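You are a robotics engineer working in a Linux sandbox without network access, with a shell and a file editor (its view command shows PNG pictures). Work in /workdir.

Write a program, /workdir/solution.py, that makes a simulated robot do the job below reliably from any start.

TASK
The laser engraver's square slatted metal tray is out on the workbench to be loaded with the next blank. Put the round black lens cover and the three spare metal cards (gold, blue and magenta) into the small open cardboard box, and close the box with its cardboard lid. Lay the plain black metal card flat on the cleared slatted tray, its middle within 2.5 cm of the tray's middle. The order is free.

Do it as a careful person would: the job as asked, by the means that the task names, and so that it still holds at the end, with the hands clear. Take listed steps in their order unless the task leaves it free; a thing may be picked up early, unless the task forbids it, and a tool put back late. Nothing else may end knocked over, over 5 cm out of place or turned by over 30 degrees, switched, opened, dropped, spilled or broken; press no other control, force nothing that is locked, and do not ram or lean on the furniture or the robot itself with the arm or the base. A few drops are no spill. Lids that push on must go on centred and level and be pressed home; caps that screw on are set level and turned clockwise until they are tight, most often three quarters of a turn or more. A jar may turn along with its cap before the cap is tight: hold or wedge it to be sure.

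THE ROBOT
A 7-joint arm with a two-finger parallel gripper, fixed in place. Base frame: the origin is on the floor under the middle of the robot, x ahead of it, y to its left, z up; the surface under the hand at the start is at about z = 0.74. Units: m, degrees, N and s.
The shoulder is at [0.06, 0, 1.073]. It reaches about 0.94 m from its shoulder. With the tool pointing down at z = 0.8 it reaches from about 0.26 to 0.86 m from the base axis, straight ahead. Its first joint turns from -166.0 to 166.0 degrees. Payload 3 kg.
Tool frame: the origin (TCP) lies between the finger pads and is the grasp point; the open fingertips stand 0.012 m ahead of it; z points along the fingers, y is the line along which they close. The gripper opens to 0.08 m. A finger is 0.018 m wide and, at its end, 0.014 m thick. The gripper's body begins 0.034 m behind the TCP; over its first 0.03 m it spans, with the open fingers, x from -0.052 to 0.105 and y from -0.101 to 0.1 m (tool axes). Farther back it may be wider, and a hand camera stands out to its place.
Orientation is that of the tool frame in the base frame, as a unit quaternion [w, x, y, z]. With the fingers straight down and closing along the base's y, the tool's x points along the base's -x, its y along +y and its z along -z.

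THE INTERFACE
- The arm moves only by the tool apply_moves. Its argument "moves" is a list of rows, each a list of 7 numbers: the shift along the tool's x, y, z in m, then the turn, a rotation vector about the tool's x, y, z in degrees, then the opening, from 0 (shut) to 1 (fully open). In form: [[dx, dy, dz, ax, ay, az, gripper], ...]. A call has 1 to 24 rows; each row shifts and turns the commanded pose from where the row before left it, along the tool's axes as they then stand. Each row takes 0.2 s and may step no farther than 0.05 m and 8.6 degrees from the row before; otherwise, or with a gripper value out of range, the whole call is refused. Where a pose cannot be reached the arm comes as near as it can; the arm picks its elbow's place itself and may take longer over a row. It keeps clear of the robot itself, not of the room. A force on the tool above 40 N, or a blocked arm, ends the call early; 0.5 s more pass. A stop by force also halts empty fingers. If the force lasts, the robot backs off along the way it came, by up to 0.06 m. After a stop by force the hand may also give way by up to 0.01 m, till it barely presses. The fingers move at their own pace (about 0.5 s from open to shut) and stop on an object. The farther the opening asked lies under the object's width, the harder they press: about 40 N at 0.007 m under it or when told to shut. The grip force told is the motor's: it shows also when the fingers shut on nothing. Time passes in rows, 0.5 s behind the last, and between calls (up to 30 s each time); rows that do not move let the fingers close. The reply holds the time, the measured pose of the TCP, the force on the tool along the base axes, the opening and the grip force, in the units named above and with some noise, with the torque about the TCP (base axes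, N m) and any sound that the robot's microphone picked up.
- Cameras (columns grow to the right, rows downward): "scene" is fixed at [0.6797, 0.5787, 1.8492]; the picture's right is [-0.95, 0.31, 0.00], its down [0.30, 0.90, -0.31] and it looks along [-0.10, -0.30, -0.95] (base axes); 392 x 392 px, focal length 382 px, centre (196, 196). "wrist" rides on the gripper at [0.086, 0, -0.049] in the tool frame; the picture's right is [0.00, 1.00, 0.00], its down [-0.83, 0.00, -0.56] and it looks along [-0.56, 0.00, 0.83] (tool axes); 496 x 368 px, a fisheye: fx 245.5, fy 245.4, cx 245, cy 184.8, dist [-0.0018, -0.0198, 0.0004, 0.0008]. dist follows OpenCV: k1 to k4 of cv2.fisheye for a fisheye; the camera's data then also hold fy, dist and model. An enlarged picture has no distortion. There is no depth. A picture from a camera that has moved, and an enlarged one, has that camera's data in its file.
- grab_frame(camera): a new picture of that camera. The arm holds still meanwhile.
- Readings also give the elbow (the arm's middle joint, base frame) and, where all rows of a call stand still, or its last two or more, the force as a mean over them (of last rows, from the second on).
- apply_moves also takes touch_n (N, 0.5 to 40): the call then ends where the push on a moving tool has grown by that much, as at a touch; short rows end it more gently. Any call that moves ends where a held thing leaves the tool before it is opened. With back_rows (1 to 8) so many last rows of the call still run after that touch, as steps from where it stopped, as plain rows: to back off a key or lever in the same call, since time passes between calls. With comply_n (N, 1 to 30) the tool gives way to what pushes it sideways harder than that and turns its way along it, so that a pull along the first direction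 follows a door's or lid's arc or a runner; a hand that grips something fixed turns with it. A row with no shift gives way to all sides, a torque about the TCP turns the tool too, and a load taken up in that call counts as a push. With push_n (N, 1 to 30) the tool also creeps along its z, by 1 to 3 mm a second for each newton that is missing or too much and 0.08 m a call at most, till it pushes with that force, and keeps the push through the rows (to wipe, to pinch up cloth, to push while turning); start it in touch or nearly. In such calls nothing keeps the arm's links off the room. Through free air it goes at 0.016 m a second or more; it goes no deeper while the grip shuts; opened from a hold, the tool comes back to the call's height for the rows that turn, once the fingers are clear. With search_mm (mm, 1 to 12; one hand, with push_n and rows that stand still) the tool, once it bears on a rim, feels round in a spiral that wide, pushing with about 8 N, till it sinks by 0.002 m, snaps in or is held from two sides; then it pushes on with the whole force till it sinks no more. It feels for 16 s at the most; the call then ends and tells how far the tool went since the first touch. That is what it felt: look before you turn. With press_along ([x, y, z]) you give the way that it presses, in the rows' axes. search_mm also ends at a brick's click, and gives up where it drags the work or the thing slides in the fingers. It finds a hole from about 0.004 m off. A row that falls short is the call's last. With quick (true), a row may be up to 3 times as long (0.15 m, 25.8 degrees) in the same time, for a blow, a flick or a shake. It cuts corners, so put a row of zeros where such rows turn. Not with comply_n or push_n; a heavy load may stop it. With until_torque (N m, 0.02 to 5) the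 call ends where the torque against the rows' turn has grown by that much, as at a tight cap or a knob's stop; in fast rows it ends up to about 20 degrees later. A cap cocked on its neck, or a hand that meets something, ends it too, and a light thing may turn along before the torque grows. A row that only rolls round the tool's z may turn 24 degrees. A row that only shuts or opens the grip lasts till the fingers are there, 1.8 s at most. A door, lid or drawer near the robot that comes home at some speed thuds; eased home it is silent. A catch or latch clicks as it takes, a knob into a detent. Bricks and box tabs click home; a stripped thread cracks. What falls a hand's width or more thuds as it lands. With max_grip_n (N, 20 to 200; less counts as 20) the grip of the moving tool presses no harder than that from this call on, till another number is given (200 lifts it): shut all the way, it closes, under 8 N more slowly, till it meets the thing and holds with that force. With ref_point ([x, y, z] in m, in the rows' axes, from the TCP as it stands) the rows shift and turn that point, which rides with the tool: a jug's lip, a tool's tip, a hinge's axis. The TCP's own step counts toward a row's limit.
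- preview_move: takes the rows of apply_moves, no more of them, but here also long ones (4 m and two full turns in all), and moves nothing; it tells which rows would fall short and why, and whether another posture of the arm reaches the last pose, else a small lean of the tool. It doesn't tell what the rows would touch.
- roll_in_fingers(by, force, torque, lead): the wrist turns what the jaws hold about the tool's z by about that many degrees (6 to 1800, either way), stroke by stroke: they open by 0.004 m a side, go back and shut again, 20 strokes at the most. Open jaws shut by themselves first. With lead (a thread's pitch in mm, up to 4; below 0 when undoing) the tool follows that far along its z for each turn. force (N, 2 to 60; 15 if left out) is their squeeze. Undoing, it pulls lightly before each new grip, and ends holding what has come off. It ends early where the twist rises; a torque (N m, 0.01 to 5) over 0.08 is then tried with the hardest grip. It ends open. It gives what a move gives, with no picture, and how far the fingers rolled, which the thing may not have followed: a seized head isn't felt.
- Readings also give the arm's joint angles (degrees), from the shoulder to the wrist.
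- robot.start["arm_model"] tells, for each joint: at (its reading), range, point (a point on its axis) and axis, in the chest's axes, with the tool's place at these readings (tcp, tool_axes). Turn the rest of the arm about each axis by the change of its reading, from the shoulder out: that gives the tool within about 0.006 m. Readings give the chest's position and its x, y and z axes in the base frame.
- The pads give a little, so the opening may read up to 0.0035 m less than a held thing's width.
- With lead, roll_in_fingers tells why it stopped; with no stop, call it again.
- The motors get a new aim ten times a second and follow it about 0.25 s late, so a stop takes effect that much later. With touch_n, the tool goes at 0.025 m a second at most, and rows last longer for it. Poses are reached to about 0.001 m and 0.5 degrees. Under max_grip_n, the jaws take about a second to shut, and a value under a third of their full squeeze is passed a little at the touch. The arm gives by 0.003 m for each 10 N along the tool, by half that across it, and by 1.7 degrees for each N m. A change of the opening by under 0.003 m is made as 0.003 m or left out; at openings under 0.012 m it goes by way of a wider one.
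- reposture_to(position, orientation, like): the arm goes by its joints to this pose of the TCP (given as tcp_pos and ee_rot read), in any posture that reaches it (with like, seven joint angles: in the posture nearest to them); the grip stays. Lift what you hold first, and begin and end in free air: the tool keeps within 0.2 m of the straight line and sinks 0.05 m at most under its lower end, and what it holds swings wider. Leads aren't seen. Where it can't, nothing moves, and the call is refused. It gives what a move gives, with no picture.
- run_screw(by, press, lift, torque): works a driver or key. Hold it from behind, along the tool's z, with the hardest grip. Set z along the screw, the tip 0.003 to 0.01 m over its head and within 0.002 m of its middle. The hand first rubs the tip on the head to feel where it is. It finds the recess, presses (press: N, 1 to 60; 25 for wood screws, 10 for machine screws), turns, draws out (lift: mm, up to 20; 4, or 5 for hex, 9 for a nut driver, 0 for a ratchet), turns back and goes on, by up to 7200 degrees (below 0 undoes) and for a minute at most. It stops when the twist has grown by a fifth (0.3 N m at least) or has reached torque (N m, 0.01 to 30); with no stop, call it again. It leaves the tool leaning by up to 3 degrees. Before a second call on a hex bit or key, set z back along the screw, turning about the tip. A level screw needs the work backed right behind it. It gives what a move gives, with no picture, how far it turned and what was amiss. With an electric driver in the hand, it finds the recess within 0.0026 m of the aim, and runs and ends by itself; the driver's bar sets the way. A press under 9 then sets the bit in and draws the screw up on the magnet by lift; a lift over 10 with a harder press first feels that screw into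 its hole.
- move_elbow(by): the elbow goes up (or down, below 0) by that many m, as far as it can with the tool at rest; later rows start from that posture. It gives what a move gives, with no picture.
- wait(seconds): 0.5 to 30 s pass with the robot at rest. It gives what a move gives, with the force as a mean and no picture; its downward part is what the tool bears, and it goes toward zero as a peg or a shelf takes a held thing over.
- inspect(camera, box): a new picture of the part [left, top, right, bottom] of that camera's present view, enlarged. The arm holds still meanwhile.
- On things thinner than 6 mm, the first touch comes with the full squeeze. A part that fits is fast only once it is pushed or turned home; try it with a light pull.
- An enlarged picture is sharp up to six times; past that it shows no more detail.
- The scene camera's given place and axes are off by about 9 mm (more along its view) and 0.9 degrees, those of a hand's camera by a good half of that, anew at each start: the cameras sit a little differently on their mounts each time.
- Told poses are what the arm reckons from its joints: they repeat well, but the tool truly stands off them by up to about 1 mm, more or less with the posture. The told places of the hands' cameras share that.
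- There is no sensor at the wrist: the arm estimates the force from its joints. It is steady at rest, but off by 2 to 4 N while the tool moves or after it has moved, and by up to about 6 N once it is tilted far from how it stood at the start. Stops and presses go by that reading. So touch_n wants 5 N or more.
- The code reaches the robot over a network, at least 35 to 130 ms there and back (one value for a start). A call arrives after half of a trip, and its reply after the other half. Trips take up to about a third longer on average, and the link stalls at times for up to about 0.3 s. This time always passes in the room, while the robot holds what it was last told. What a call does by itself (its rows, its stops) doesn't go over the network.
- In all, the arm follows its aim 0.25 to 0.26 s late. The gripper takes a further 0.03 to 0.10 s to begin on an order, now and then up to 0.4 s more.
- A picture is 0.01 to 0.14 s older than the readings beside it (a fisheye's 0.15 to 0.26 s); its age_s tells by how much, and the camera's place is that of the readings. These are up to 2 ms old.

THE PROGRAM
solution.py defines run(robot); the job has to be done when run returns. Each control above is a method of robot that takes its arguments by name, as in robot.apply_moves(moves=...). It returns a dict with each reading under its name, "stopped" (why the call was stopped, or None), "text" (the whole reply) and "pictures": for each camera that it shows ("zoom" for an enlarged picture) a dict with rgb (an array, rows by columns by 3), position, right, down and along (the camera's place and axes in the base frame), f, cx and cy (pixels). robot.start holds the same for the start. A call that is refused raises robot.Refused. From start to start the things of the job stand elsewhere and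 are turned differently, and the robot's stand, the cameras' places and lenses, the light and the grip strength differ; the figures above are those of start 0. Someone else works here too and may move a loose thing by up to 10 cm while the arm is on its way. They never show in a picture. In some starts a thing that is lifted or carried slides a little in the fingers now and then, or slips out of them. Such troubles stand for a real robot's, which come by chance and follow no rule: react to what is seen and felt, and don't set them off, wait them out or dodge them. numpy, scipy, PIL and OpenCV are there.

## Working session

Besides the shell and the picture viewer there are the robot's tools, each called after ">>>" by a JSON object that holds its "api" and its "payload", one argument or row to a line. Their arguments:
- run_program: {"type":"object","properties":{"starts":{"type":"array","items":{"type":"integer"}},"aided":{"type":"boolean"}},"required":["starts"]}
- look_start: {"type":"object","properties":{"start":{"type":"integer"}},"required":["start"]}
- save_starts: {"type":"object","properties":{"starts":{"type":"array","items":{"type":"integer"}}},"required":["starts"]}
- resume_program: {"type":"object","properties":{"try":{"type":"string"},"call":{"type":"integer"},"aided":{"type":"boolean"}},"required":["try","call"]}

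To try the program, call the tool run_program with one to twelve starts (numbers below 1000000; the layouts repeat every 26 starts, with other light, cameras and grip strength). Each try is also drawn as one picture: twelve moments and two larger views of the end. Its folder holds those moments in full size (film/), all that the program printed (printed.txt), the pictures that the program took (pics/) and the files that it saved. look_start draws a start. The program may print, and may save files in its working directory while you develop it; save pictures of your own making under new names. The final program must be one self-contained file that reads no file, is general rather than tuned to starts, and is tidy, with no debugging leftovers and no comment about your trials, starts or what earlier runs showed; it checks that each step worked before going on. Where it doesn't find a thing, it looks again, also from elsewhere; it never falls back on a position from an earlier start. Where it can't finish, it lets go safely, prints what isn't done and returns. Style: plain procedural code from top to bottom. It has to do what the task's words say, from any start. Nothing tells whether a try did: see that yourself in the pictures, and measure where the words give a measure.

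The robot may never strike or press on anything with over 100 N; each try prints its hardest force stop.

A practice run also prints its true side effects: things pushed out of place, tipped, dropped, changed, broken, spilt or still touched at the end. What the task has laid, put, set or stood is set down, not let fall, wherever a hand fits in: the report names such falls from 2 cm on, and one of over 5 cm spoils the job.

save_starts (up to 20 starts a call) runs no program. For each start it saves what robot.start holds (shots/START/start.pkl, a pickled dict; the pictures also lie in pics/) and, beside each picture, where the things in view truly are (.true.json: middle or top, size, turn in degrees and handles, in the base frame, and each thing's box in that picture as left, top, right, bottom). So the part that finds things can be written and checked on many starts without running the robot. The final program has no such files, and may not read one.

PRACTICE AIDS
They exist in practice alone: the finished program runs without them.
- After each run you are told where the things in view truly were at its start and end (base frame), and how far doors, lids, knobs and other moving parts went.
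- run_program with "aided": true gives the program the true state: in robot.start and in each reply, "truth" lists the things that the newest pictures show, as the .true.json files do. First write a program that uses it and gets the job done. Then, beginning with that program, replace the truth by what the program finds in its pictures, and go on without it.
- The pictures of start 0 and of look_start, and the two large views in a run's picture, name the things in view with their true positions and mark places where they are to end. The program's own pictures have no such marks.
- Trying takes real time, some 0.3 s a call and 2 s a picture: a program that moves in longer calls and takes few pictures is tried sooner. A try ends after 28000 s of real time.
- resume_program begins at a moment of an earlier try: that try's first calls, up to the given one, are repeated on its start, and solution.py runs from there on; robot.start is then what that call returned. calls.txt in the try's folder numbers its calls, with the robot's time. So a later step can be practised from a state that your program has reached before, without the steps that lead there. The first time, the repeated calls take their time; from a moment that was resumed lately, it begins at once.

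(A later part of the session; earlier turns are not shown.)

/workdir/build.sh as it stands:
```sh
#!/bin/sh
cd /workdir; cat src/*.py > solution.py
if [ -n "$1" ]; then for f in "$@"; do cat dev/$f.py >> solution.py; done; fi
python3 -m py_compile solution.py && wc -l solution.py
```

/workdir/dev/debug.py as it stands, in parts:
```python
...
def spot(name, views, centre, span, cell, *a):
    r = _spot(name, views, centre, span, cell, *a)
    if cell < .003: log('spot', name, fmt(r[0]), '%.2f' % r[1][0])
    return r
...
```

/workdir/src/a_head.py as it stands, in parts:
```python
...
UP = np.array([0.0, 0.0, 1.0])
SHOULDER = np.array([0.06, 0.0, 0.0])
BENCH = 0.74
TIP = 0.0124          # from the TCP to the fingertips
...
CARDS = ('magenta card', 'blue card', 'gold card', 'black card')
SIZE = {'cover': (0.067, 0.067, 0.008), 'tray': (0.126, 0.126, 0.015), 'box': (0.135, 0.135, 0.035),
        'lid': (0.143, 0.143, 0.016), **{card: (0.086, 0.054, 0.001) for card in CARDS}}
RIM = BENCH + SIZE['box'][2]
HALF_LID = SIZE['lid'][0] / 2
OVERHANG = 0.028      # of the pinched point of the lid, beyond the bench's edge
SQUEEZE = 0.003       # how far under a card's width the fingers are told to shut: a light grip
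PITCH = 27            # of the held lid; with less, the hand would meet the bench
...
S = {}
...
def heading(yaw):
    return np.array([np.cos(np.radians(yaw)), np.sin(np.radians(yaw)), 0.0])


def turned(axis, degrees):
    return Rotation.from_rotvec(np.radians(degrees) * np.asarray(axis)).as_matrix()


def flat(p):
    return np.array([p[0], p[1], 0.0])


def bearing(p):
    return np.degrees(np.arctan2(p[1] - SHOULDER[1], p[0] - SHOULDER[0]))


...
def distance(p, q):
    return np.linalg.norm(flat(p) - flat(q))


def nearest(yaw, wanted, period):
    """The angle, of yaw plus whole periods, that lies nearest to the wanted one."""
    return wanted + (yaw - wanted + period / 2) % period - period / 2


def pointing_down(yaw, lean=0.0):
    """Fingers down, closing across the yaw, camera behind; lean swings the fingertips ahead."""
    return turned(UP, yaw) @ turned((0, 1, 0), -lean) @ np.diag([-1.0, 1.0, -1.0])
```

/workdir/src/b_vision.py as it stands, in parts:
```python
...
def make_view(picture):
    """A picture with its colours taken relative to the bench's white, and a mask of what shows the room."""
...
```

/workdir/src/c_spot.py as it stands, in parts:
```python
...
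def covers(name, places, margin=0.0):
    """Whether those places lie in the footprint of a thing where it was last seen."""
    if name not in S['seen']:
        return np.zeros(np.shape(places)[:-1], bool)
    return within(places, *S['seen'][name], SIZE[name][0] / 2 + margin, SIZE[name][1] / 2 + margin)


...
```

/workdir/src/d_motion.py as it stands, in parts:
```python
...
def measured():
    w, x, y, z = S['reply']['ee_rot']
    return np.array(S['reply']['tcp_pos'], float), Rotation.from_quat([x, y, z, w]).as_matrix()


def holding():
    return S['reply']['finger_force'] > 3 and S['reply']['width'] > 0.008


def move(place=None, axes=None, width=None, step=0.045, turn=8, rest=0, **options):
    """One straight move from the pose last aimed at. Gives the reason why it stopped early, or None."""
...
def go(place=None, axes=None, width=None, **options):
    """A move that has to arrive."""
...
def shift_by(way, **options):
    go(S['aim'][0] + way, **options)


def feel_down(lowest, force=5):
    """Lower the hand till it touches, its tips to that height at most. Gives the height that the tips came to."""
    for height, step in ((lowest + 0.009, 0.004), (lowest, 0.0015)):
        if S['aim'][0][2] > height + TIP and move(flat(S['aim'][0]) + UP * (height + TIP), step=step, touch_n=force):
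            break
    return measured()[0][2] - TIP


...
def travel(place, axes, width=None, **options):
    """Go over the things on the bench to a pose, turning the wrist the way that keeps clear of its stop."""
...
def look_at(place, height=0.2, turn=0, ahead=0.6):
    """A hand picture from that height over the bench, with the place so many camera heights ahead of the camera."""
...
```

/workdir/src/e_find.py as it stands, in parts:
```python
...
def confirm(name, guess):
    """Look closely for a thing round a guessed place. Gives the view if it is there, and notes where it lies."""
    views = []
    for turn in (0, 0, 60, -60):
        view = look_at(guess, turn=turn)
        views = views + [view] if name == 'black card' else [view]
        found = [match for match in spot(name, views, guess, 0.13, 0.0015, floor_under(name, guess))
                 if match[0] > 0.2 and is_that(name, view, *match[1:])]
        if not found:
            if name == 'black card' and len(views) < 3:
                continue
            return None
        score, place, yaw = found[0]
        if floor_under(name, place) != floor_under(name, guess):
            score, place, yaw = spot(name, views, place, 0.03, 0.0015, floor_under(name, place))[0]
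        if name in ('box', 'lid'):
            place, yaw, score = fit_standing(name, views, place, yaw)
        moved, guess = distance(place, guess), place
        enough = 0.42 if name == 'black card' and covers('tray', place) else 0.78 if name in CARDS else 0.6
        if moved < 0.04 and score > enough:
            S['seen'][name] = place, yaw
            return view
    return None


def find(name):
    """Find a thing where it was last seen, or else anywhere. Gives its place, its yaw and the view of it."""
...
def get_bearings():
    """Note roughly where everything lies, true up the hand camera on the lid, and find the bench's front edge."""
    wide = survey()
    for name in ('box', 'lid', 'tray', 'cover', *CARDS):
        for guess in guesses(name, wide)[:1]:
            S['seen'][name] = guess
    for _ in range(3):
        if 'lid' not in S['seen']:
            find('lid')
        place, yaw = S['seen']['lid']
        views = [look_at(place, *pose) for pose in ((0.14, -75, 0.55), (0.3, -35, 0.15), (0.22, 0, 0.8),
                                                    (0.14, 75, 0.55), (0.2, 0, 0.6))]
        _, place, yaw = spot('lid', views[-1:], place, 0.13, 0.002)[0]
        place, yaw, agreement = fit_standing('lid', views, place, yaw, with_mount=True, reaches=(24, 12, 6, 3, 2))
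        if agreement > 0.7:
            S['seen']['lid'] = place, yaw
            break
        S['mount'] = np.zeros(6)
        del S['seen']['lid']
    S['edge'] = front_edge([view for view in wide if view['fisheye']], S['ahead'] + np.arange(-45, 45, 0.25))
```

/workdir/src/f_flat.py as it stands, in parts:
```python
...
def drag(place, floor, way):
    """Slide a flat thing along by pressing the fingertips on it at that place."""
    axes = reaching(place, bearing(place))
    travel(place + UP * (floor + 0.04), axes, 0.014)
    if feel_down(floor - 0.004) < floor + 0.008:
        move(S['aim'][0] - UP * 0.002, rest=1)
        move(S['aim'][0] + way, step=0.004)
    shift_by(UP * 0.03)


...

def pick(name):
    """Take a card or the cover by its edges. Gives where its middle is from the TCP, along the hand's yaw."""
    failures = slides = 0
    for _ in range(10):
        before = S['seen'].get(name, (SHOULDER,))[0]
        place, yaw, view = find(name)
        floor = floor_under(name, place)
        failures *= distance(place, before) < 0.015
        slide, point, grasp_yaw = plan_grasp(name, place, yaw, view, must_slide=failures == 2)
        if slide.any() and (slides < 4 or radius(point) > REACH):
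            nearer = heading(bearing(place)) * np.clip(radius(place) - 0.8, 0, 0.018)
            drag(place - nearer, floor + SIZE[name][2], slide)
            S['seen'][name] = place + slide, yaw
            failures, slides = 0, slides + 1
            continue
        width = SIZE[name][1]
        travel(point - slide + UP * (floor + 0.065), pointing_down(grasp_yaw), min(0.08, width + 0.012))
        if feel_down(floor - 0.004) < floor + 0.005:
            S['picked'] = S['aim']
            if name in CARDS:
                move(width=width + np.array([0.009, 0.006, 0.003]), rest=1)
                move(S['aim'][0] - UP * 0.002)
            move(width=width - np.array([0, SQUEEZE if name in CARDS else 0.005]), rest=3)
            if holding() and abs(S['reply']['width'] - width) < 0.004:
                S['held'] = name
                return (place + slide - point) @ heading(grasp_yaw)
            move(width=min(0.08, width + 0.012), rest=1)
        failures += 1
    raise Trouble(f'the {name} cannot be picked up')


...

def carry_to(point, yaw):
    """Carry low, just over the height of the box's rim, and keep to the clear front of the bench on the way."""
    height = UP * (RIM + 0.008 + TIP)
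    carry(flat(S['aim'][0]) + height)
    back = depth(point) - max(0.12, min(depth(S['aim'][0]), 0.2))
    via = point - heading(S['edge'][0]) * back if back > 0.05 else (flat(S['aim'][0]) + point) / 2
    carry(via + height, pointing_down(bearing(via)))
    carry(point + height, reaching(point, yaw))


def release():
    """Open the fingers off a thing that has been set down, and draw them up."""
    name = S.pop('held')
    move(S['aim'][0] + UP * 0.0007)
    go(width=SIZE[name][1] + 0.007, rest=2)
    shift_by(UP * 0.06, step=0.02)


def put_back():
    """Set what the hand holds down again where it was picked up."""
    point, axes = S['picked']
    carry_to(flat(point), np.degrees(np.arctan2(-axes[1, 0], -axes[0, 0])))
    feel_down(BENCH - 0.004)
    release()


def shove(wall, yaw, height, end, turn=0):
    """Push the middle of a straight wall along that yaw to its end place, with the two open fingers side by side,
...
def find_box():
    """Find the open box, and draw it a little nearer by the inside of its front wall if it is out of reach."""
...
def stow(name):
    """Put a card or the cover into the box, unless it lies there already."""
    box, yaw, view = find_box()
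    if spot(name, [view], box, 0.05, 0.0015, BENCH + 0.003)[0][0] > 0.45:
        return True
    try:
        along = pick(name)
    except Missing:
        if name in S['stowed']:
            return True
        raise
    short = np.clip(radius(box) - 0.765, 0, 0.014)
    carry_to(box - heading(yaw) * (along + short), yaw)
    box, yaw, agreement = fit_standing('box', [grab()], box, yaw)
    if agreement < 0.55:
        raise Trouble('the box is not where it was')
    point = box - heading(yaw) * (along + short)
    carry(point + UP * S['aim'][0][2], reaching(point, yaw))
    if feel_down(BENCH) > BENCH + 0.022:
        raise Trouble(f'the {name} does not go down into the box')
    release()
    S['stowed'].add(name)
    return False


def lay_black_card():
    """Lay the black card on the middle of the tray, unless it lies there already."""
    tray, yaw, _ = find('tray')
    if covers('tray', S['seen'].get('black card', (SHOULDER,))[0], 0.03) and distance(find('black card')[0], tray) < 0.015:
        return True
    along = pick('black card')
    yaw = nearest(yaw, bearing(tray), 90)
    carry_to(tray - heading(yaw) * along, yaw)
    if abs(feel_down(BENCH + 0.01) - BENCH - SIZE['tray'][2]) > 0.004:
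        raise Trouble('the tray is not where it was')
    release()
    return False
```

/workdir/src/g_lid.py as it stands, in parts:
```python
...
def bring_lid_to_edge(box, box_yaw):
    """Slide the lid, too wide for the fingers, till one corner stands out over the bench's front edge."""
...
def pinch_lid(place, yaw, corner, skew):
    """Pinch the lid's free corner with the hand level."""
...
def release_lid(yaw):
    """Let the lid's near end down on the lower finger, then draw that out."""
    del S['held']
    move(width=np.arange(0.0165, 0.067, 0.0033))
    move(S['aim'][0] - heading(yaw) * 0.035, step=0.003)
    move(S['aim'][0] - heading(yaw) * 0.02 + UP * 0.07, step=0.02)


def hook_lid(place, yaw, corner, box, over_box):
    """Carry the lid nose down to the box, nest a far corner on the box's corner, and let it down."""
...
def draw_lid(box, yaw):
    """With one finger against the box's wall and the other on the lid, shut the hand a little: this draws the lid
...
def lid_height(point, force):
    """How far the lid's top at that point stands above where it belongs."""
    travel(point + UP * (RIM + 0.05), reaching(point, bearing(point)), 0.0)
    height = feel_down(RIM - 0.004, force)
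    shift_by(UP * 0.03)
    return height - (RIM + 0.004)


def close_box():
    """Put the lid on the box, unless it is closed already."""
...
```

```bash
cd /workdir && cat src/g_lid.py src/h_run.py; cat dev/debug.py; cat dev/sum.py dev/res.py dev/ed.py
```

```text
# ---------------------------------------------------------------- the lid

def plan_lid(place, lid_yaw, box, box_yaw, slack):
    """How to hold the lid so that the arm reaches both the pinch at the bench's edge and the pose over the box:
    the lid's yaw at the edge, the corner to pinch (1 left, -1 right), the hand's yaw off the lid's, and the yaw of
    the lid over the box."""
    plans = []
    for swing, corner, turn in itertools.product(range(28, 46), (1, -1), range(-45, 46)):
        over_box = nearest(box_yaw, bearing(box) + swing - 5, 90)
        skew = bearing(box) + swing - over_box
        for lie in nearest(lid_yaw + turn - S['edge'][0], 0, 90) + np.array([0, -90, 90]):
            if (-30 < skew < 46 and corner * skew < 3 and -2 - slack < corner * lie < 55 + slack
                    and 4 - slack < lie + skew < 40 + slack):
                yaw = S['edge'][0] + lie
                point = place + turned(UP, yaw) @ pinch_point(corner)
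                wrist = point - heading(S['edge'][0]) * (depth(point) + OVERHANG) - heading(yaw + skew) * 0.245
                cramped = max(0, S['wrist room'] - 0.003 * slack - radius(wrist))
                cost = abs(turn) + 3000 * cramped + abs(skew) / 50 + abs(lie + skew - 22) / 30 + abs(swing - 35) / 40
                plans.append((cost, yaw, corner, skew, over_box))
    return min(plans)[1:]


def pinch_point(corner):
    """Where the TCP holds the lid, in the lid's own frame: at a corner, with a rim under the finger both ways."""
    return np.array([0.006 - HALF_LID, corner * (HALF_LID - 0.008), 0])


def overhang(place, yaw, corner):
    return -depth(place + turned(UP, yaw) @ pinch_point(corner))


def plan_push(place, yaw, wanted, corner, home, to_tray):
    """The push on one side of the lid that brings it nearest to the wanted yaw and overhang, and keeps it between its
    home and the tray: the push's yaw, the lid's end place and its turn. None where no push helps."""
    askew = wanted - nearest(yaw, wanted, 90)
    square = HALF_LID * np.array(list(itertools.product((-1, 0, 1), (-1, 0, 1), [0])))

    def amiss(end, turn):
        aside = (end - home) @ to_tray
        return (abs(OVERHANG - overhang(end, wanted, corner)) + 3 * max(0, -aside, aside - 0.07)
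                + 0.004 * abs(askew - turn))

    best, push = amiss(place, 0) - 0.002, None
    for way in yaw + np.arange(0, 360, 90):
        fingers = place - heading(way) * (HALF_LID + 0.017) + np.outer((-0.047, 0.047), heading(way + 90))
        if radius(fingers.mean(0)) > REACH or any(covers(other, fingers, 0.016).any() for other in ('box', 'tray')):
            continue
        for length in np.arange(0.002, 0.2, 0.001):
            turn = np.clip(askew, -380 * length, 380 * length)
            end = place + heading(way + turn / 2) * length
            if (overhang(end, wanted, corner) > max(OVERHANG + 0.001, overhang(place, wanted, corner))
                    or (end - home) @ to_tray < min(-0.008, (place - home) @ to_tray)
                    or any(covers(other, end + square @ turned(UP, yaw + turn).T, 0.008).any() for other in ('box', 'tray'))):
                break
            if amiss(end, turn) < best and depth(end) < max(0.14, depth(place) - 0.05):
                best, push = amiss(end, turn), (way, end, turn)
    return push


def bring_lid_to_edge(box, box_yaw):
    """Slide the lid, too wide for the fingers, till one corner stands out over the bench's front edge."""
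    home = end = SHOULDER
    for _ in range(12):
        place, yaw, _ = find('lid')
        if distance(place, end) > 0.04:
            home, foot = place, place - heading(S['edge'][0]) * depth(place)
            view = look_at(foot + heading(S['edge'][0]) * 0.06, 0.2, S['edge'][0] - bearing(foot) - 75, 0.3)
            S['edge'] = front_edge([view], S['edge'][0] + np.arange(-1.5, 1.6, 0.25), foot)
        wanted, corner, skew, over_box = plan_lid(place, yaw, box, box_yaw, 3)
        if abs(nearest(yaw, wanted, 90) - wanted) < 0.5 and abs(overhang(place, wanted, corner) - OVERHANG) < 0.004:
            return place, wanted, corner, skew, over_box
        wanted, corner, _, _ = plan_lid(place, yaw, box, box_yaw, 0)
        to_tray = heading(S['edge'][0] + 90) * np.sign((S['seen']['tray'][0] - home) @ heading(S['edge'][0] + 90))
        push = plan_push(place, yaw, wanted, corner, home, to_tray)
        if push:
            way, end, turn = push
            shove(place - heading(way) * HALF_LID, way, BENCH + 0.005, end - heading(way + turn) * HALF_LID, turn)
        else:
            end, turn = home + heading(S['edge'][0]) * (0.11 - depth(home)) + to_tray * 0.025, 0
            drag(place, BENCH + SIZE['lid'][2], end - place)
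        S['seen']['lid'] = end, yaw + turn
    raise Trouble('the lid cannot be brought to the edge')


def hold_lid_at(point, where, lid_axes, **options):
    """Move the hand so that this point of the held lid comes to that place, with the lid turned so."""
    pinch, hand_axes = S['grip']
    go(where + lid_axes @ (pinch - point), lid_axes @ hand_axes, **options)


def pinch_lid(place, yaw, corner, skew):
    """Pinch the lid's free corner with the hand level."""
    hand_axes = turned(UP, skew) @ np.array([[0, 0, 1], [1, 0, 0], [0, 1, 0.0]])
    axes = turned(UP, yaw) @ hand_axes
    point = place + turned(UP, yaw) @ pinch_point(corner) + UP * (BENCH + SIZE['lid'][2] / 2)
    before = point - axes[:, 2] * 0.035
    S['reply'] = S['robot'].reposture_to(position=(before + UP * 0.18).tolist(),
                                         orientation=np.roll(Rotation.from_matrix(axes).as_quat(), 1).tolist(),
                                         like=[float(bearing(before) - 25), 30, 0, 130, 110, 80, -90])
    S['aim'] = measured() if S['reply']['stopped'] else (before + UP * 0.18, axes)
    S['wrist room'] += 0.025
    go(before + UP * 0.11, axes, 0.045, step=0.03)
    go(before, step=0.005, touch_n=10)
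    S['wrist room'] -= 0.025
    go(point, step=0.005, touch_n=10)
    go(width=0.02, rest=2)
    go(width=0.0, rest=3)
    if not (holding() and abs(S['reply']['width'] - SIZE['lid'][2]) < 0.004):
        go(width=0.045, rest=2)
        go(before, step=0.01)
        raise Trouble('the fingers missed the lid')
    S['held'], S['grip'] = 'lid', (pinch_point(corner), hand_axes)


def release_lid(yaw):
    """Let the lid's near end down on the lower finger, then draw that out."""
    del S['held']
    move(width=np.arange(0.0165, 0.067, 0.0033))
    move(S['aim'][0] - heading(yaw) * 0.035, step=0.003)
    move(S['aim'][0] - heading(yaw) * 0.02 + UP * 0.07, step=0.02)


def hook_lid(place, yaw, corner, box, over_box):
    """Carry the lid nose down to the box, nest a far corner on the box's corner, and let it down."""
    low = -corner
    nose = np.array([HALF_LID - 0.002, low * (HALF_LID - 0.002), -SIZE['lid'][2] / 2])
    start = place + turned(UP, yaw) @ nose * (1, 1, 0)
    hold_lid_at(nose, start + UP * (BENCH + 0.012), turned(UP, yaw), step=0.006)
    hold_lid_at(nose, start + UP * (BENCH + 0.05), turned(UP, yaw) @ turned((0, 1, 0), PITCH), step=0.012, turn=3)

    def over_corner(ahead, aside, up, roll, **options):
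        half = SIZE['box'][0] / 2
        where = box + turned(UP, over_box) @ (half + ahead, low * (half + aside), RIM + up)
        hold_lid_at(nose, where, turned(UP, over_box) @ turned((1, 0, 0), -low * roll) @ turned((0, 1, 0), PITCH),
                    **options)

    over_corner(0.009, 0.008, 0.035, 0, step=0.02, turn=3, rest=2)
    S['aim'] = measured()
    box, over_box, agreement = fit_standing('box', [grab()], box, over_box)
    if agreement < 0.45:
        raise Trouble('the box is not where it was')
    over_corner(0.009, 0.008, 0.012, 6, step=0.008, turn=2)
    over_corner(0.009, 0.008, -0.01, 6, step=0.004)
    over_corner(0.0, 0.008, -0.01, 6, step=0.003)
    over_corner(0.0, 0.0, -0.01, 6, step=0.003)
    over_corner(-0.005, -0.004, -0.01, 6, step=0.002)
    over_corner(-0.005, -0.003, -0.01, 0, turn=1.5)
    over_corner(-0.007, -0.002, -0.011, 0, step=0.002, rest=1)
    S['seen']['box'] = box + turned(UP, over_box) @ (-0.007, -0.004 * low, 0), over_box
    release_lid(over_box)


def draw_lid(box, yaw):
    """With one finger against the box's wall and the other on the lid, shut the hand a little: this draws the lid
    against that yaw across the box, till its rim drops over the wall."""
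    lean, opening = 28, 0.078
    axes = turned(UP, yaw) @ turned((0, 1, 0), -lean) @ pointing_down(-90)
    across = heading(yaw) * np.cos(np.radians(lean)) + UP * np.sin(np.radians(lean))
    point = box - heading(yaw) * (SIZE['box'][0] / 2 + 0.004) + UP * (RIM - 0.024) - axes[:, 2] * TIP + across * opening / 2
    travel(point + UP * 0.05, axes, opening)
    if move(point - UP * 0.006, step=0.003, touch_n=5):
        move(S['aim'][0] - UP * 0.0007, rest=1)
        move(S['aim'][0] + UP * 0.0132 * across[2], width=opening - 0.0033 * np.arange(1, 9))
    shift_by(UP * 0.04 - heading(yaw) * 0.012, step=0.01)


def lid_height(point, force):
    """How far the lid's top at that point stands above where it belongs."""
    travel(point + UP * (RIM + 0.05), reaching(point, bearing(point)), 0.0)
    height = feel_down(RIM - 0.004, force)
    shift_by(UP * 0.03)
    return height - (RIM + 0.004)


def close_box():
    """Put the lid on the box, unless it is closed already."""
    box, box_yaw, _ = find_box()
    place, yaw, corner, skew, over_box = bring_lid_to_edge(box, box_yaw)
    pinch_lid(place, yaw, corner, skew)
    hook_lid(place, yaw, corner, box, over_box)
    box, yaw = S['seen']['box']
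    for _ in range(3):
        draw_lid(box, yaw)
        box = box + heading(yaw) * 0.007
        if lid_height(box, 9) < 0.003:
            if np.linalg.norm(S['pulled']) > 0.025:
                yaw = nearest(yaw, bearing(box), 90)
                wall = box - heading(yaw) * HALF_LID
                shove(wall - heading(yaw) * 0.006, yaw, RIM - 0.015, wall - S['pulled'])
            return True
    raise Trouble('the lid does not drop onto the box')


# ---------------------------------------------------------------- the job

def free_hand():
    """Set down whatever is still held, and bring the hand up."""
    S['aim'] = measured()
    if S.get('held') == 'lid' and holding():
        move(S['aim'][0] - UP * 0.1, step=0.005, touch_n=5)
        release_lid(np.degrees(np.arctan2(S['aim'][1][1, 2], S['aim'][1][0, 2])))
    elif S.get('held') and holding():
        put_back()
    S.pop('held', None)
    here = flat(S['aim'][0])
    move(here + UP * max(S['aim'][0][2], BENCH + 0.14), step=0.02)


def achieve(step, *arguments, tries=6):
    """Repeat a step till it finds its work done."""
    for _ in range(tries):
        try:
            if step(*arguments):
                return True
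        except (Trouble, S['robot'].Refused) as trouble:
            print(f'Trying again: {trouble}')
            free_hand()
    return False


def run(robot):
    S.clear()
    S.update(robot=robot, reply=robot.start, width=0.08, mount=np.zeros(6), seen={}, stowed=set(), pulled=np.zeros(3))
    S['aim'], S['wrist room'] = measured(), 0.265
    scene = make_view(robot.start['pictures']['scene'])
    S['ahead'] = bearing(scene['position'] + scene['axes'][:, 2] * (BENCH - scene['position'][2]) / scene['axes'][2, 2])
    get_bearings()
    undone = [f'the {name} is not in the box' for name in (*CARDS[:3], 'cover') if not achieve(stow, name)]
    if not achieve(lay_black_card):
        undone.append('the black card is not on the tray')
    if undone or not achieve(close_box, tries=3):
        undone.append('the box is not closed')
    travel(SHOULDER + 0.4 * heading(S['ahead']) + UP * (BENCH + 0.3), pointing_down(S['ahead']), 0.08)
    print('Not done: ' + '; '.join(undone) if undone else 'Done.')


import functools, pickle, traceback
LOG = open('log.txt', 'w')
DEPTH = [0]
def fmt(x):
    if isinstance(x, dict): return 'V'
    if isinstance(x, np.ndarray): return 'R' if x.ndim > 1 or len(x) > 6 else '(' + ','.join('%.0f' % (1000 * v) for v in x) + ')'
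    if isinstance(x, (tuple, list)): return '[' + ' '.join(fmt(v) for v in x) + ']'
    if isinstance(x, (float, np.floating)): return '%.4g' % x
    return str(x)[:60]
def log(*a):
    print('%5.1f' % S['reply']['clock'], ' ' * DEPTH[0], *a, file=LOG, flush=True)
def traced(name, pre=False):
    f = globals()[name]
    @functools.wraps(f)
    def g(*a, **k):
        if pre: log(name, fmt(a))
        DEPTH[0] += 1
        try: r = f(*a, **k)
        except Exception as e:
            DEPTH[0] -= 1; log(name, 'RAISED', repr(e)[:150]); raise
        DEPTH[0] -= 1
        if not pre: log(name, fmt(a), '->', fmt(r))
        return r
    globals()[name] = g
for n in ('stow', 'lay_black_card', 'close_box', 'drag', 'shove', 'pinch_lid', 'hook_lid', 'draw_lid', 'free_hand', 'survey', 'release_lid', 'pick'): traced(n, True)
for n in ('feel_down', 'fit_standing', 'plan_grasp', 'front_edge', 'lid_height', 'plan_lid', 'plan_push'): traced(n)
_move, _grab, _confirm, _spot = move, grab, confirm, spot
def move(*a, **k):
    r = _move(*a, **k)
    if r and 'as much as was asked' not in r: log('STOP', r[:170], fmt(measured()[0]))
    if 'out of reach' in S['reply']['text']: log('SHORT', [l[48:190] for l in S['reply']['text'].split('\n') if 'out of reach' in l], np.round(S['reply']['joint angles']), fmt(measured()[0]))
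    if k.get('rest') == 3: log('grip', S['reply']['width'], S['reply']['finger_force'])
    return r
def spot(name, views, centre, span, cell, *a):
    r = _spot(name, views, centre, span, cell, *a)
    if cell < .003: log('spot', name, fmt(r[0]), '%.2f' % r[1][0])
    return r
SHOTS = []
def grab(camera='wrist'):
    r = S['robot'].grab_frame(camera=camera)
    S['truth'] = r.get('truth')
    SHOTS.append(dict(cam=r['pictures'][camera], truth=S['truth'], clock=S['reply']['clock'], aim=S['aim'], tool=measured(), mount=S['mount'].copy(), held=S.get('held'), grip=S.get('grip'), seen=dict(S['seen']), edge=S.get('edge'), ahead=S.get('ahead'), q=S['reply']['joint angles'], elbow=S['reply']['elbow']))
    return make_view(r['pictures'][camera])
def confirm(name, guess):
    r = _confirm(name, guess)
    if r is None: log('confirm FAILED', name, fmt(guess))
    elif S.get('truth'):
        p, y = S['seen'][name]
        key = {'box': 'small', 'lid': 'box lid', 'tray': 'aluminium tray', 'cover': 'cover'}.get(name, 'metal card')
        T = [t for t in S['truth'] if key in t['name']]
        if T:
            t = min(T, key=lambda t: distance(t['centre'], p)); log('ERR', name, fmt((p - t['centre'])[:2]), '%.1f' % nearest(y - t['yaw'], 0, 90))
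    return r
def tell(tag):
    r = S['robot'].grab_frame(camera='scene')
    if 'truth' in r: log('TRUE', tag, [(t['centre'], t['yaw'], t['tilt']) for t in r['truth'] if 'mailing' in t['name']])
def telling(name):
    f = globals()[name]
    def g(*a, **k):
        if 'truth' in S['robot'].start: tell('before ' + name)
        r = f(*a, **k)
        if 'truth' in S['robot'].start: tell('after ' + name); grab()
        return r
    globals()[name] = g
for n in ('pinch_lid', 'release_lid', 'draw_lid'): telling(n)
_run = run
def run(robot):
    try: _run(robot)
    finally:
        log('mount', fmt(S['mount']))
        pickle.dump(SHOTS, open('shots.pkl', 'wb'))
import sys,glob,re,ast,numpy as np
for d in sorted(glob.glob('runs/%s_start*'%sys.argv[1]),key=lambda d:int(d.split('start')[1])):
    L=open(d+'/log.txt').read().split('\n'); out=[]; yaw=None
    for l in L:
        m=re.search(r'pinch_lid \[\S+ (\S+) (\S+) (\S+)\]',l)
        if m and 'TRUE' not in l: out.append('c%s sk%.0f'%(m[2],float(m[3]))); 
        m=re.search(r' release_lid \[([-\d.]+)\]',l)
        if m: yaw=float(m[1])
    for l in L:
        m=re.search(r'TRUE (before release_lid|after release_lid|after draw_lid) (.*)',l)
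        if m and yaw is not None:
            T=ast.literal_eval(m[2])
            if len(T)==2:
                b,li=T; dd=(np.array(li[0])-b[0])*1000; c,s=np.cos(np.radians(yaw)),np.sin(np.radians(yaw))
                out.append('%s f%.0f l%.0f z%.0f y%d t%d'%({'before release_lid':'|held','after release_lid':'|rel','after draw_lid':'|draw'}[m[1]],dd[0]*c+dd[1]*s,dd[1]*c-dd[0]*s,li[0][2]*1000,(li[1]-b[1]+45)%90-45,li[2]))
    print(d.split('start')[1],*out,'H',[l.split('-> ')[1] for l in L if 'lid_height' in l and '->' in l],'shoves',sum(' shove [' in l for l in L),'drags',sum(' drag [' in l for l in L),'misses',sum(bool(re.search(r'grip \S+ [0-2]\.\d$',l)) for l in L))
import sys,glob,collections
C=collections.defaultdict(lambda:collections.Counter())
for d in glob.glob('runs/%s_start*'%sys.argv[1]):
    for l in open(d+'/log.txt'):
        if ' RES ' in l:
            w=l.split(); k=(w[2],abs(float(w[3])))
            C[k]['n']+=1; C[k]['miss']+='MISS' in l; C[k]['lost']+=('ok lost' in l); C[k]['spike']+='SPIKE' in l; C[k]['err']+='ERR' in l; C[k]['down']+='DOWN' in l
for k in sorted(C): print(k,dict(C[k]))
def sub(f,a,b):
    f='/workdir/src/'+f; s=open(f).read(); assert s.count(a)==1,(f,a,s.count(a)); open(f,'w').write(s.replace(a,b))
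```

```bash
cd /workdir && cat dev/x1.py; ls runs | tail -30; cat runs/027_start11/log.txt | grep -n "RES\|STOP" | head -40; cat runs/027_start11/printed.txt | tail -20
```

```text
def _run(robot):
    S.clear()
    S.update(robot=robot, reply=robot.start, width=0.08, mount=np.zeros(6), seen={}, stowed=set(), pulled=np.zeros(3))
    S['aim'] = measured()
    scene = make_view(robot.start['pictures']['scene'])
    S['ahead'] = bearing(scene['position'] + scene['axes'][:, 2] * (BENCH - scene['position'][2]) / scene['axes'][2, 2])
    get_bearings()
    name = 'magenta card'; W = .054; rng = np.random.default_rng(int(abs(S['mount'][0]) * 1e6))
    pick(name); release(); home, yaw, _ = find(name); known = False
    for roll in (0, .35, -.35, 0, .2, -.2):
      for var, pre, press, end, lean in (('P', .057, 2, .051, 0), ('Q', .0545, 2, .0513, 0), ('R', .0552, 2, .052, 0), ('S', .0558, 2, .0526, 0), ('T', .0552, 3.5, .052, 0), ('U', .0552, 2, .052, 1)):
        try:
            if not known: place, yaw, _ = find(name); yaw = nearest(yaw, bearing(place), 180)
            known = False; y = yaw + rng.uniform(-1.2, 1.2)
            travel(place + UP * (BENCH + .03) + heading(yaw + 90) * rng.uniform(-.002, .002), turned(heading(y), roll) @ pointing_down(y, lean), W + .012)
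            h = feel_down(BENCH - .004); st = [S['reply']['stopped'] and S['reply']['stopped'].replace('limit', 'lim DOWN')]
            st.append(move(width=np.array([.0625, .059, pre]) if pre < .056 else np.array([.063, .06, pre]), rest=1)); w0, f0 = S['reply']['width'], S['reply']['finger_force']
            st.append(move(S['aim'][0] - UP * press / 1000))
            st.append(move(width=np.array([.054, end]) if var == 'P' else np.array([end]), rest=2))
            w, f = S['reply']['width'], S['reply']['finger_force']; ok = f > 2; kept = False
            if ok:
                S['held'] = name; p0 = flat(S['aim'][0]); ax = S['aim'][1]
                try:
                    go(p0 + UP * .78, step=.025); go(home + UP * .78, turned(UP, 20) @ ax, step=.025, turn=5); go(home + UP * .78 + heading(yaw) * .01, ax, turn=5); go(home + UP * .765, rest=10); kept = S['reply']['finger_force'] > 2
                    feel_down(BENCH - .004); place, yaw, known = home, y, kept
                except Trouble: pass
                move(S['aim'][0] + UP * .0007); move(width=.061, rest=1); S['seen'][name] = home, yaw; del S['held']
            move(S['aim'][0] + UP * .02)
            log('RES', var, int(roll != 0), 'h%.4f' % h, 'pre w%.4f f%.1f' % (w0, f0), 'w%.4f f%.1f' % (w, f), 'ok' if ok else 'MISS', 'kept' if kept else 'lost', 'SPIKE' if any(s and 'limit' in s for s in st) else '', 'DOWN' if st[0] and 'DOWN' in st[0] else '')
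        except Trouble as e: log('RES', var, 0, 'ERR', e); S['aim'] = measured()
023_start18
023_start2
023_start21
023_start22
023_start4
023_start5
023_start7
024_start5
025_start1
025_start12
025_start14
025_start2
025_start22
025_start37
025_start5
025_start7
026_start11
026_start12
026_start16
026_start5
027_start1
027_start11
027_start12
027_start16
027_start18
027_start2
027_start21
027_start22
027_start37
027_start5
14: 72.2  RES P 0 h0.7399 pre w0.0574 f0.0 w0.0531 f12.6 ok kept  
17: 94.3  RES Q 0 h0.7398 pre w0.0542 f0.0 w0.0534 f12.3 ok kept  
19:104.2  STOP stopped in row 2: the force on the tool passed its limit at 40 N (the readings are from after the stop); the commanded pose is now the measured one (326,338,753)
21:116.4  RES R 0 h0.7399 pre w0.0554 f0.1 w0.0536 f3.5 ok kept SPIKE 
23:127.2  STOP stopped in row 2: the held thing left the tool; the commanded pose is now the measured one (326,337,780)
24:130.1  RES S 0 h0.7400 pre w0.0554 f0.0 w0.0536 f4.5 ok lost  
27:142.9  STOP stopped in row 2: the force on the tool passed its limit at 40 N (the readings are from after the stop); the commanded pose is now the measured one (325,338,752)
28:146.7  STOP stopped in row 4: the held thing left the tool; the commanded pose is now the measured one (336,339,780)
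29:149.5  RES T 0 h0.7401 pre w0.0554 f0.1 w0.0536 f3.9 ok lost SPIKE 
33:174.7  RES U 0 h0.7405 pre w0.0557 f0.0 w0.0536 f5.9 ok kept  
36:197.3  RES P 1 h0.7402 pre w0.0574 f0.1 w0.0531 f13.4 ok kept  
39:219.5  RES Q 1 h0.7401 pre w0.0542 f0.0 w0.0534 f11.3 ok kept  
42:241.9  RES R 1 h0.7401 pre w0.0548 f0.2 w0.0534 f8.2 ok kept  
45:264.7  RES S 1 h0.7403 pre w0.0554 f0.1 w0.0536 f6.0 ok kept  
48:286.9  RES T 1 h0.7405 pre w0.0548 f0.1 w0.0534 f7.9 ok kept  
51:309.0  RES U 1 h0.7405 pre w0.0548 f0.0 w0.0534 f8.4 ok kept  
54:331.9  RES P 1 h0.7407 pre w0.0574 f0.0 w0.0531 f14.9 ok kept  
57:354.5  RES Q 1 h0.7401 pre w0.0545 f0.0 w0.0534 f11.0 ok kept  
60:376.8  RES R 1 h0.7400 pre w0.0554 f0.1 w0.0534 f8.7 ok kept  
63:399.1  RES S 1 h0.7402 pre w0.0554 f0.0 w0.0536 f3.8 ok kept  
66:421.6  RES T 1 h0.7406 pre w0.0548 f0.2 w0.0534 f8.1 ok kept  
69:444.1  RES U 1 h0.7404 pre w0.0554 f0.0 w0.0534 f7.5 ok kept  
72:467.1  RES P 0 h0.7400 pre w0.0574 f0.0 w0.0534 f12.0 ok kept  
73:473.4   STOP stopped in row 5: the force on the tool passed its limit at 40 N (the readings are from after the stop); the commanded pose is now the measured one (328,336,753)
76:489.1  RES Q 0 h0.7405 pre w0.0545 f0.1 w0.0534 f11.7 ok kept  DOWN
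79:511.6  RES R 0 h0.7400 pre w0.0554 f0.0 w0.0534 f8.6 ok kept  
81:524.4  STOP stopped in row 4: the held thing left the tool; the commanded pose is now the measured one (326,336,780)
82:527.0  RES S 0 h0.7402 pre w0.0560 f0.1 w0.0534 f6.4 ok lost  
85:539.0  STOP stopped in row 2: the force on the tool passed its limit at 40 N (the readings are from after the stop); the commanded pose is now the measured one (324,338,752)
87:551.9  RES T 0 h0.7402 pre w0.0554 f0.0 w0.0534 f8.2 ok kept SPIKE 
90:574.9  RES U 0 h0.7404 pre w0.0554 f0.0 w0.0534 f8.2 ok kept  
92:585.1  STOP stopped in row 1: the force on the tool passed its limit at 40 N (the readings are from after the stop); the commanded pose is now the measured one (327,336,752)
93:586.4  RES P 1 h0.7406 pre w0.0565 f0.0 w0.0539 f0.6 MISS lost SPIKE 
96:590.8  STOP stopped in row 3: the held thing left the tool; the commanded pose is now the measured one (286,352,941)
97:590.8  RES Q 0 ERR the arm stopped in row 3: the held thing left the tool; the commanded pose is now the measured one
101:614.4  RES R 1 h0.7401 pre w0.0548 f0.1 w0.0534 f8.4 ok kept  
104:636.7  RES S 1 h0.7406 pre w0.0563 f0.0 w0.0536 f4.8 ok kept  
107:659.2  RES T 1 h0.7407 pre w0.0548 f0.0 w0.0534 f8.3 ok kept  
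110:682.1  RES U 1 h0.7408 pre w0.0557 f0.5 w0.0536 f6.1 ok kept  
112:696.0  STOP stopped in row 3: the held thing left the tool; the commanded pose is now the measured one (330,342,780)
```

View /workdir/start0/pics/000_scene.png

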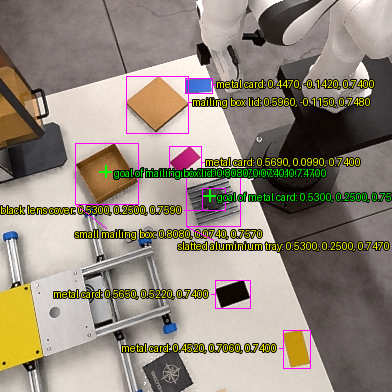

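```bash
cd /workdir && cp -r src src_bak027 && python3 - <<'EOF'
import sys
sys.path.insert(0,'dev'); from ed import sub
sub('a_head.py',"SQUEEZE = 0.003       # how far under a card's width the fingers are told to shut: a light grip",
"SQUEEZE = 0.0027      # how far under a card's width the fingers are told to shut: a light grip")
sub('e_find.py',"views = views + [view] if name == 'black card' else [view]","views = views[-1:] + [view] if name == 'black card' else [view]")
sub('e_find.py',"""    for turn in (0, 0, 60, -60):
        view = look_at(guess, turn=turn)""","""    for turn in (0, 0, 60, -60):
        view = look_at(guess, turn=turn)""")
sub('e_find.py',"if name == 'black card' and len(views) < 3:","if name == 'black card' and turn == 0:")
sub('e_find.py',"""S['ahead'] + np.arange(-45, 45, 0.25))
""","""S['ahead'] + np.arange(-45, 45, 0.25))
    return 'lid' in S['seen']
""")
sub('f_flat.py',"if feel_down(floor - 0.004) < floor + 0.008:","if feel_down(floor - 0.004) < floor + 0.025:")
sub('f_flat.py',"must_slide=failures == 2","must_slide=failures == 3")
sub('f_flat.py',"""        travel(point - slide + UP * (floor + 0.065), pointing_down(grasp_yaw), min(0.08, width + 0.012))
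        if feel_down(floor - 0.004) < floor + 0.005:
            S['picked'] = S['aim']
            if name in CARDS:
                move(width=width + np.array([0.009, 0.006, 0.003]), rest=1)
                move(S['aim'][0] - UP * 0.002)
            move(width=width - np.array([0, SQUEEZE if name in CARDS else 0.005]), rest=3)
            if holding() and abs(S['reply']['width'] - width) < 0.004:
                S['held'] = name
                return (place + slide - point) @ heading(grasp_yaw)
            move(width=min(0.08, width + 0.012), rest=1)
        failures += 1
""","""        travel(point - slide + UP * (floor + 0.065), pointing_down(grasp_yaw, 1), width + 0.012)
        if feel_down(floor - 0.004) < floor + 0.005:
            touched = S['aim'][0]
            if name in CARDS:
                move(width=width + np.array([0.0085, 0.005, 0.0005]), rest=1)
                move(S['aim'][0] - UP * 0.002)
                move(width=width - SQUEEZE, rest=3)
            else:
                move(width=width - np.array([0, 0.005]), rest=3)
            if holding() and abs(S['reply']['width'] - width) < 0.004:
                S['held'], S['picked'] = name, (flat(touched), grasp_yaw)
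                return (place + slide - point) @ heading(grasp_yaw)
            move(touched)
            open_fingers(width + 0.012)
        failures += 1
""")
sub('f_flat.py',"""def pick(name):""",'''def open_fingers(width):
    """Ease the fingertips off what they stand on, and open them."""
    for _ in range(3):
        move(S['aim'][0] + UP * 0.0007)
        if not move(width=width, rest=2):
            break


def pick(name):''')
sub('f_flat.py','''def carry_to(point, yaw):
    """Carry low, just over the height of the box's rim, and keep to the clear front of the bench on the way."""
    height = UP * (RIM + 0.008 + TIP)
''','''def carry_to(point, yaw, over=RIM):
    """Carry low, just over that height, and keep to the clear front of the bench on the way."""
    height = UP * (over + 0.008 + TIP)
''')
sub('f_flat.py','''    name = S.pop('held')
    move(S['aim'][0] + UP * 0.0007)
    go(width=SIZE[name][1] + 0.007, rest=2)
    shift_by(UP * 0.06, step=0.02)


def put_back():
    """Set what the hand holds down again where it was picked up."""
    point, axes = S['picked']
    carry_to(flat(point), np.degrees(np.arctan2(-axes[1, 0], -axes[0, 0])))
    feel_down(BENCH - 0.004)
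    release()
''','''    open_fingers(SIZE[S.pop('held')][1] + 0.007)
    shift_by(UP * 0.06, step=0.02)
''')
sub('f_flat.py',"carry_to(tray - heading(yaw) * along, yaw)","carry_to(tray - heading(yaw) * along, yaw, BENCH + SIZE['tray'][2] + 0.002)")
sub('f_flat.py',"""    if covers('tray', S['seen'].get('black card', (SHOULDER,))[0], 0.03) and distance(find('black card')[0], tray) < 0.015:
""","""    near = 'black card' in S['seen'] and covers('tray', S['seen']['black card'][0], 0.03)
    if near and distance(find('black card')[0], tray) < 0.015:
""")
sub('g_lid.py',"""    go(point, step=0.005, touch_n=10)
    go(width=0.02, rest=2)
    go(width=0.0, rest=3)
    if not (holding() and abs(S['reply']['width'] - SIZE['lid'][2]) < 0.004):
        go(width=0.045, rest=2)
""","""    if not move(point, step=0.005, touch_n=10):
        move(width=0.02, rest=2)
        move(width=0.0, rest=3)
    if not (holding() and abs(S['reply']['width'] - SIZE['lid'][2]) < 0.004):
        move(width=0.045, rest=2)
""")
sub('g_lid.py',"""    S['seen']['box'] = box + turned(UP, over_box) @ (-0.007, -0.004 * low, 0), over_box
""","""    S['seen']['box'], S['lid on'] = (box + turned(UP, over_box) @ (-0.007, -0.004 * low, 0), over_box), True
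""")
s=open('src/g_lid.py').read()
i=s.index('def close_box')
s=s[:i]+'''def close_box():
    """Lay the lid on the box if it is not there yet, draw it home, and feel whether it sits."""
    if not S['lid on']:
        box, box_yaw, _ = find_box()
        place, yaw, corner, skew, over_box = bring_lid_to_edge(box, box_yaw)
        pinch_lid(place, yaw, corner, skew)
        hook_lid(place, yaw, corner, box, over_box)
    box, yaw = S['seen']['box']
    draw_lid(box, yaw)
    S['seen']['box'] = box + heading(yaw) * 0.007, yaw
    height = lid_height(S['seen']['box'][0])
    S['lid on'] = height > -0.004
    return abs(height) < 0.003


def return_box():
    """Push the closed box back to where it stood, if it had to be drawn nearer."""
    if np.linalg.norm(S['pulled']) > 0.025:
        box, yaw = S['seen']['box']
        yaw = nearest(yaw, bearing(box), 90)
        wall = box - heading(yaw) * HALF_LID
        shove(wall - heading(yaw) * 0.006, yaw, RIM - 0.015, wall - S['pulled'])
    return True


'''
s=s.replace("def lid_height(point, force):","def lid_height(point):").replace("feel_down(RIM - 0.004, force)","feel_down(RIM - 0.004, 9)")
open('src/g_lid.py','w').write(s)
open('src/h_run.py','w').write('''# ---------------------------------------------------------------- the job

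def free_hand():
    """Set down whatever is still held: a card or the cover where it was picked up, if the arm gets there."""
    S['aim'] = measured()
    if S.get('held') == 'lid':
        if holding():
            move(S['aim'][0] - UP * 0.1, step=0.005, touch_n=5)
        release_lid(np.degrees(np.arctan2(S['aim'][1][1, 2], S['aim'][1][0, 2])))
    elif 'held' in S:
        if holding() and 'picked' in S:
            carry_to(*S.pop('picked'))
        if holding():
            feel_down(BENCH - 0.004)
        release()


def park():
    """Bring the open hand up, clear of everything."""
    travel(SHOULDER + 0.4 * heading(S['ahead']) + UP * (BENCH + 0.3), pointing_down(S['ahead']), 0.08)
    return True


def achieve(step, *arguments, tries=10):
    """Repeat a step, each time with an empty hand, till it finds its work done."""
    for _ in range(tries):
        try:
            free_hand()
            if step(*arguments):
                return True
        except (Trouble, S['robot'].Refused) as trouble:
            print(f'Trying again: {trouble}')
    return False


def run(robot):
    S.clear()
    S.update(robot=robot, reply=robot.start, width=0.08, mount=np.zeros(6), seen={}, stowed=set(), pulled=np.zeros(3))
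    S['wrist room'], S['lid on'] = 0.265, False
    scene = make_view(robot.start['pictures']['scene'])
    gaze = scene['axes'][:, 2]
    S['ahead'] = bearing(scene['position'] + gaze * (BENCH - scene['position'][2]) / gaze[2])
    undone = []
    if achieve(get_bearings, tries=3):
        for name in ('magenta card', 'blue card', 'cover', 'gold card'):
            if not achieve(stow, name):
                undone.append(f'the {name} is not in the box')
        if not achieve(lay_black_card):
            undone.append('the black card is not on the tray')
        if len(S['stowed']) < 4 or not achieve(close_box, tries=7):
            undone.append('the box is not closed')
        elif not achieve(return_box, tries=1):
            undone.append('the box is not back in its place')
    else:
        undone.append('the whole job, as the things were not found')
    achieve(park, tries=3)
    print('Not done: ' + '; '.join(undone) if undone else 'Done.')
''')
sub('f_flat.py',"""    if spot(name, [view], box, 0.05, 0.0015, BENCH + 0.003)[0][0] > 0.45:
        return True
""","""    if spot(name, [view], box, 0.05, 0.0015, BENCH + 0.003)[0][0] > 0.45:
        S['stowed'].add(name)
        return True
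""")
EOF
./build.sh debug
```

```text
1032 solution.py
```

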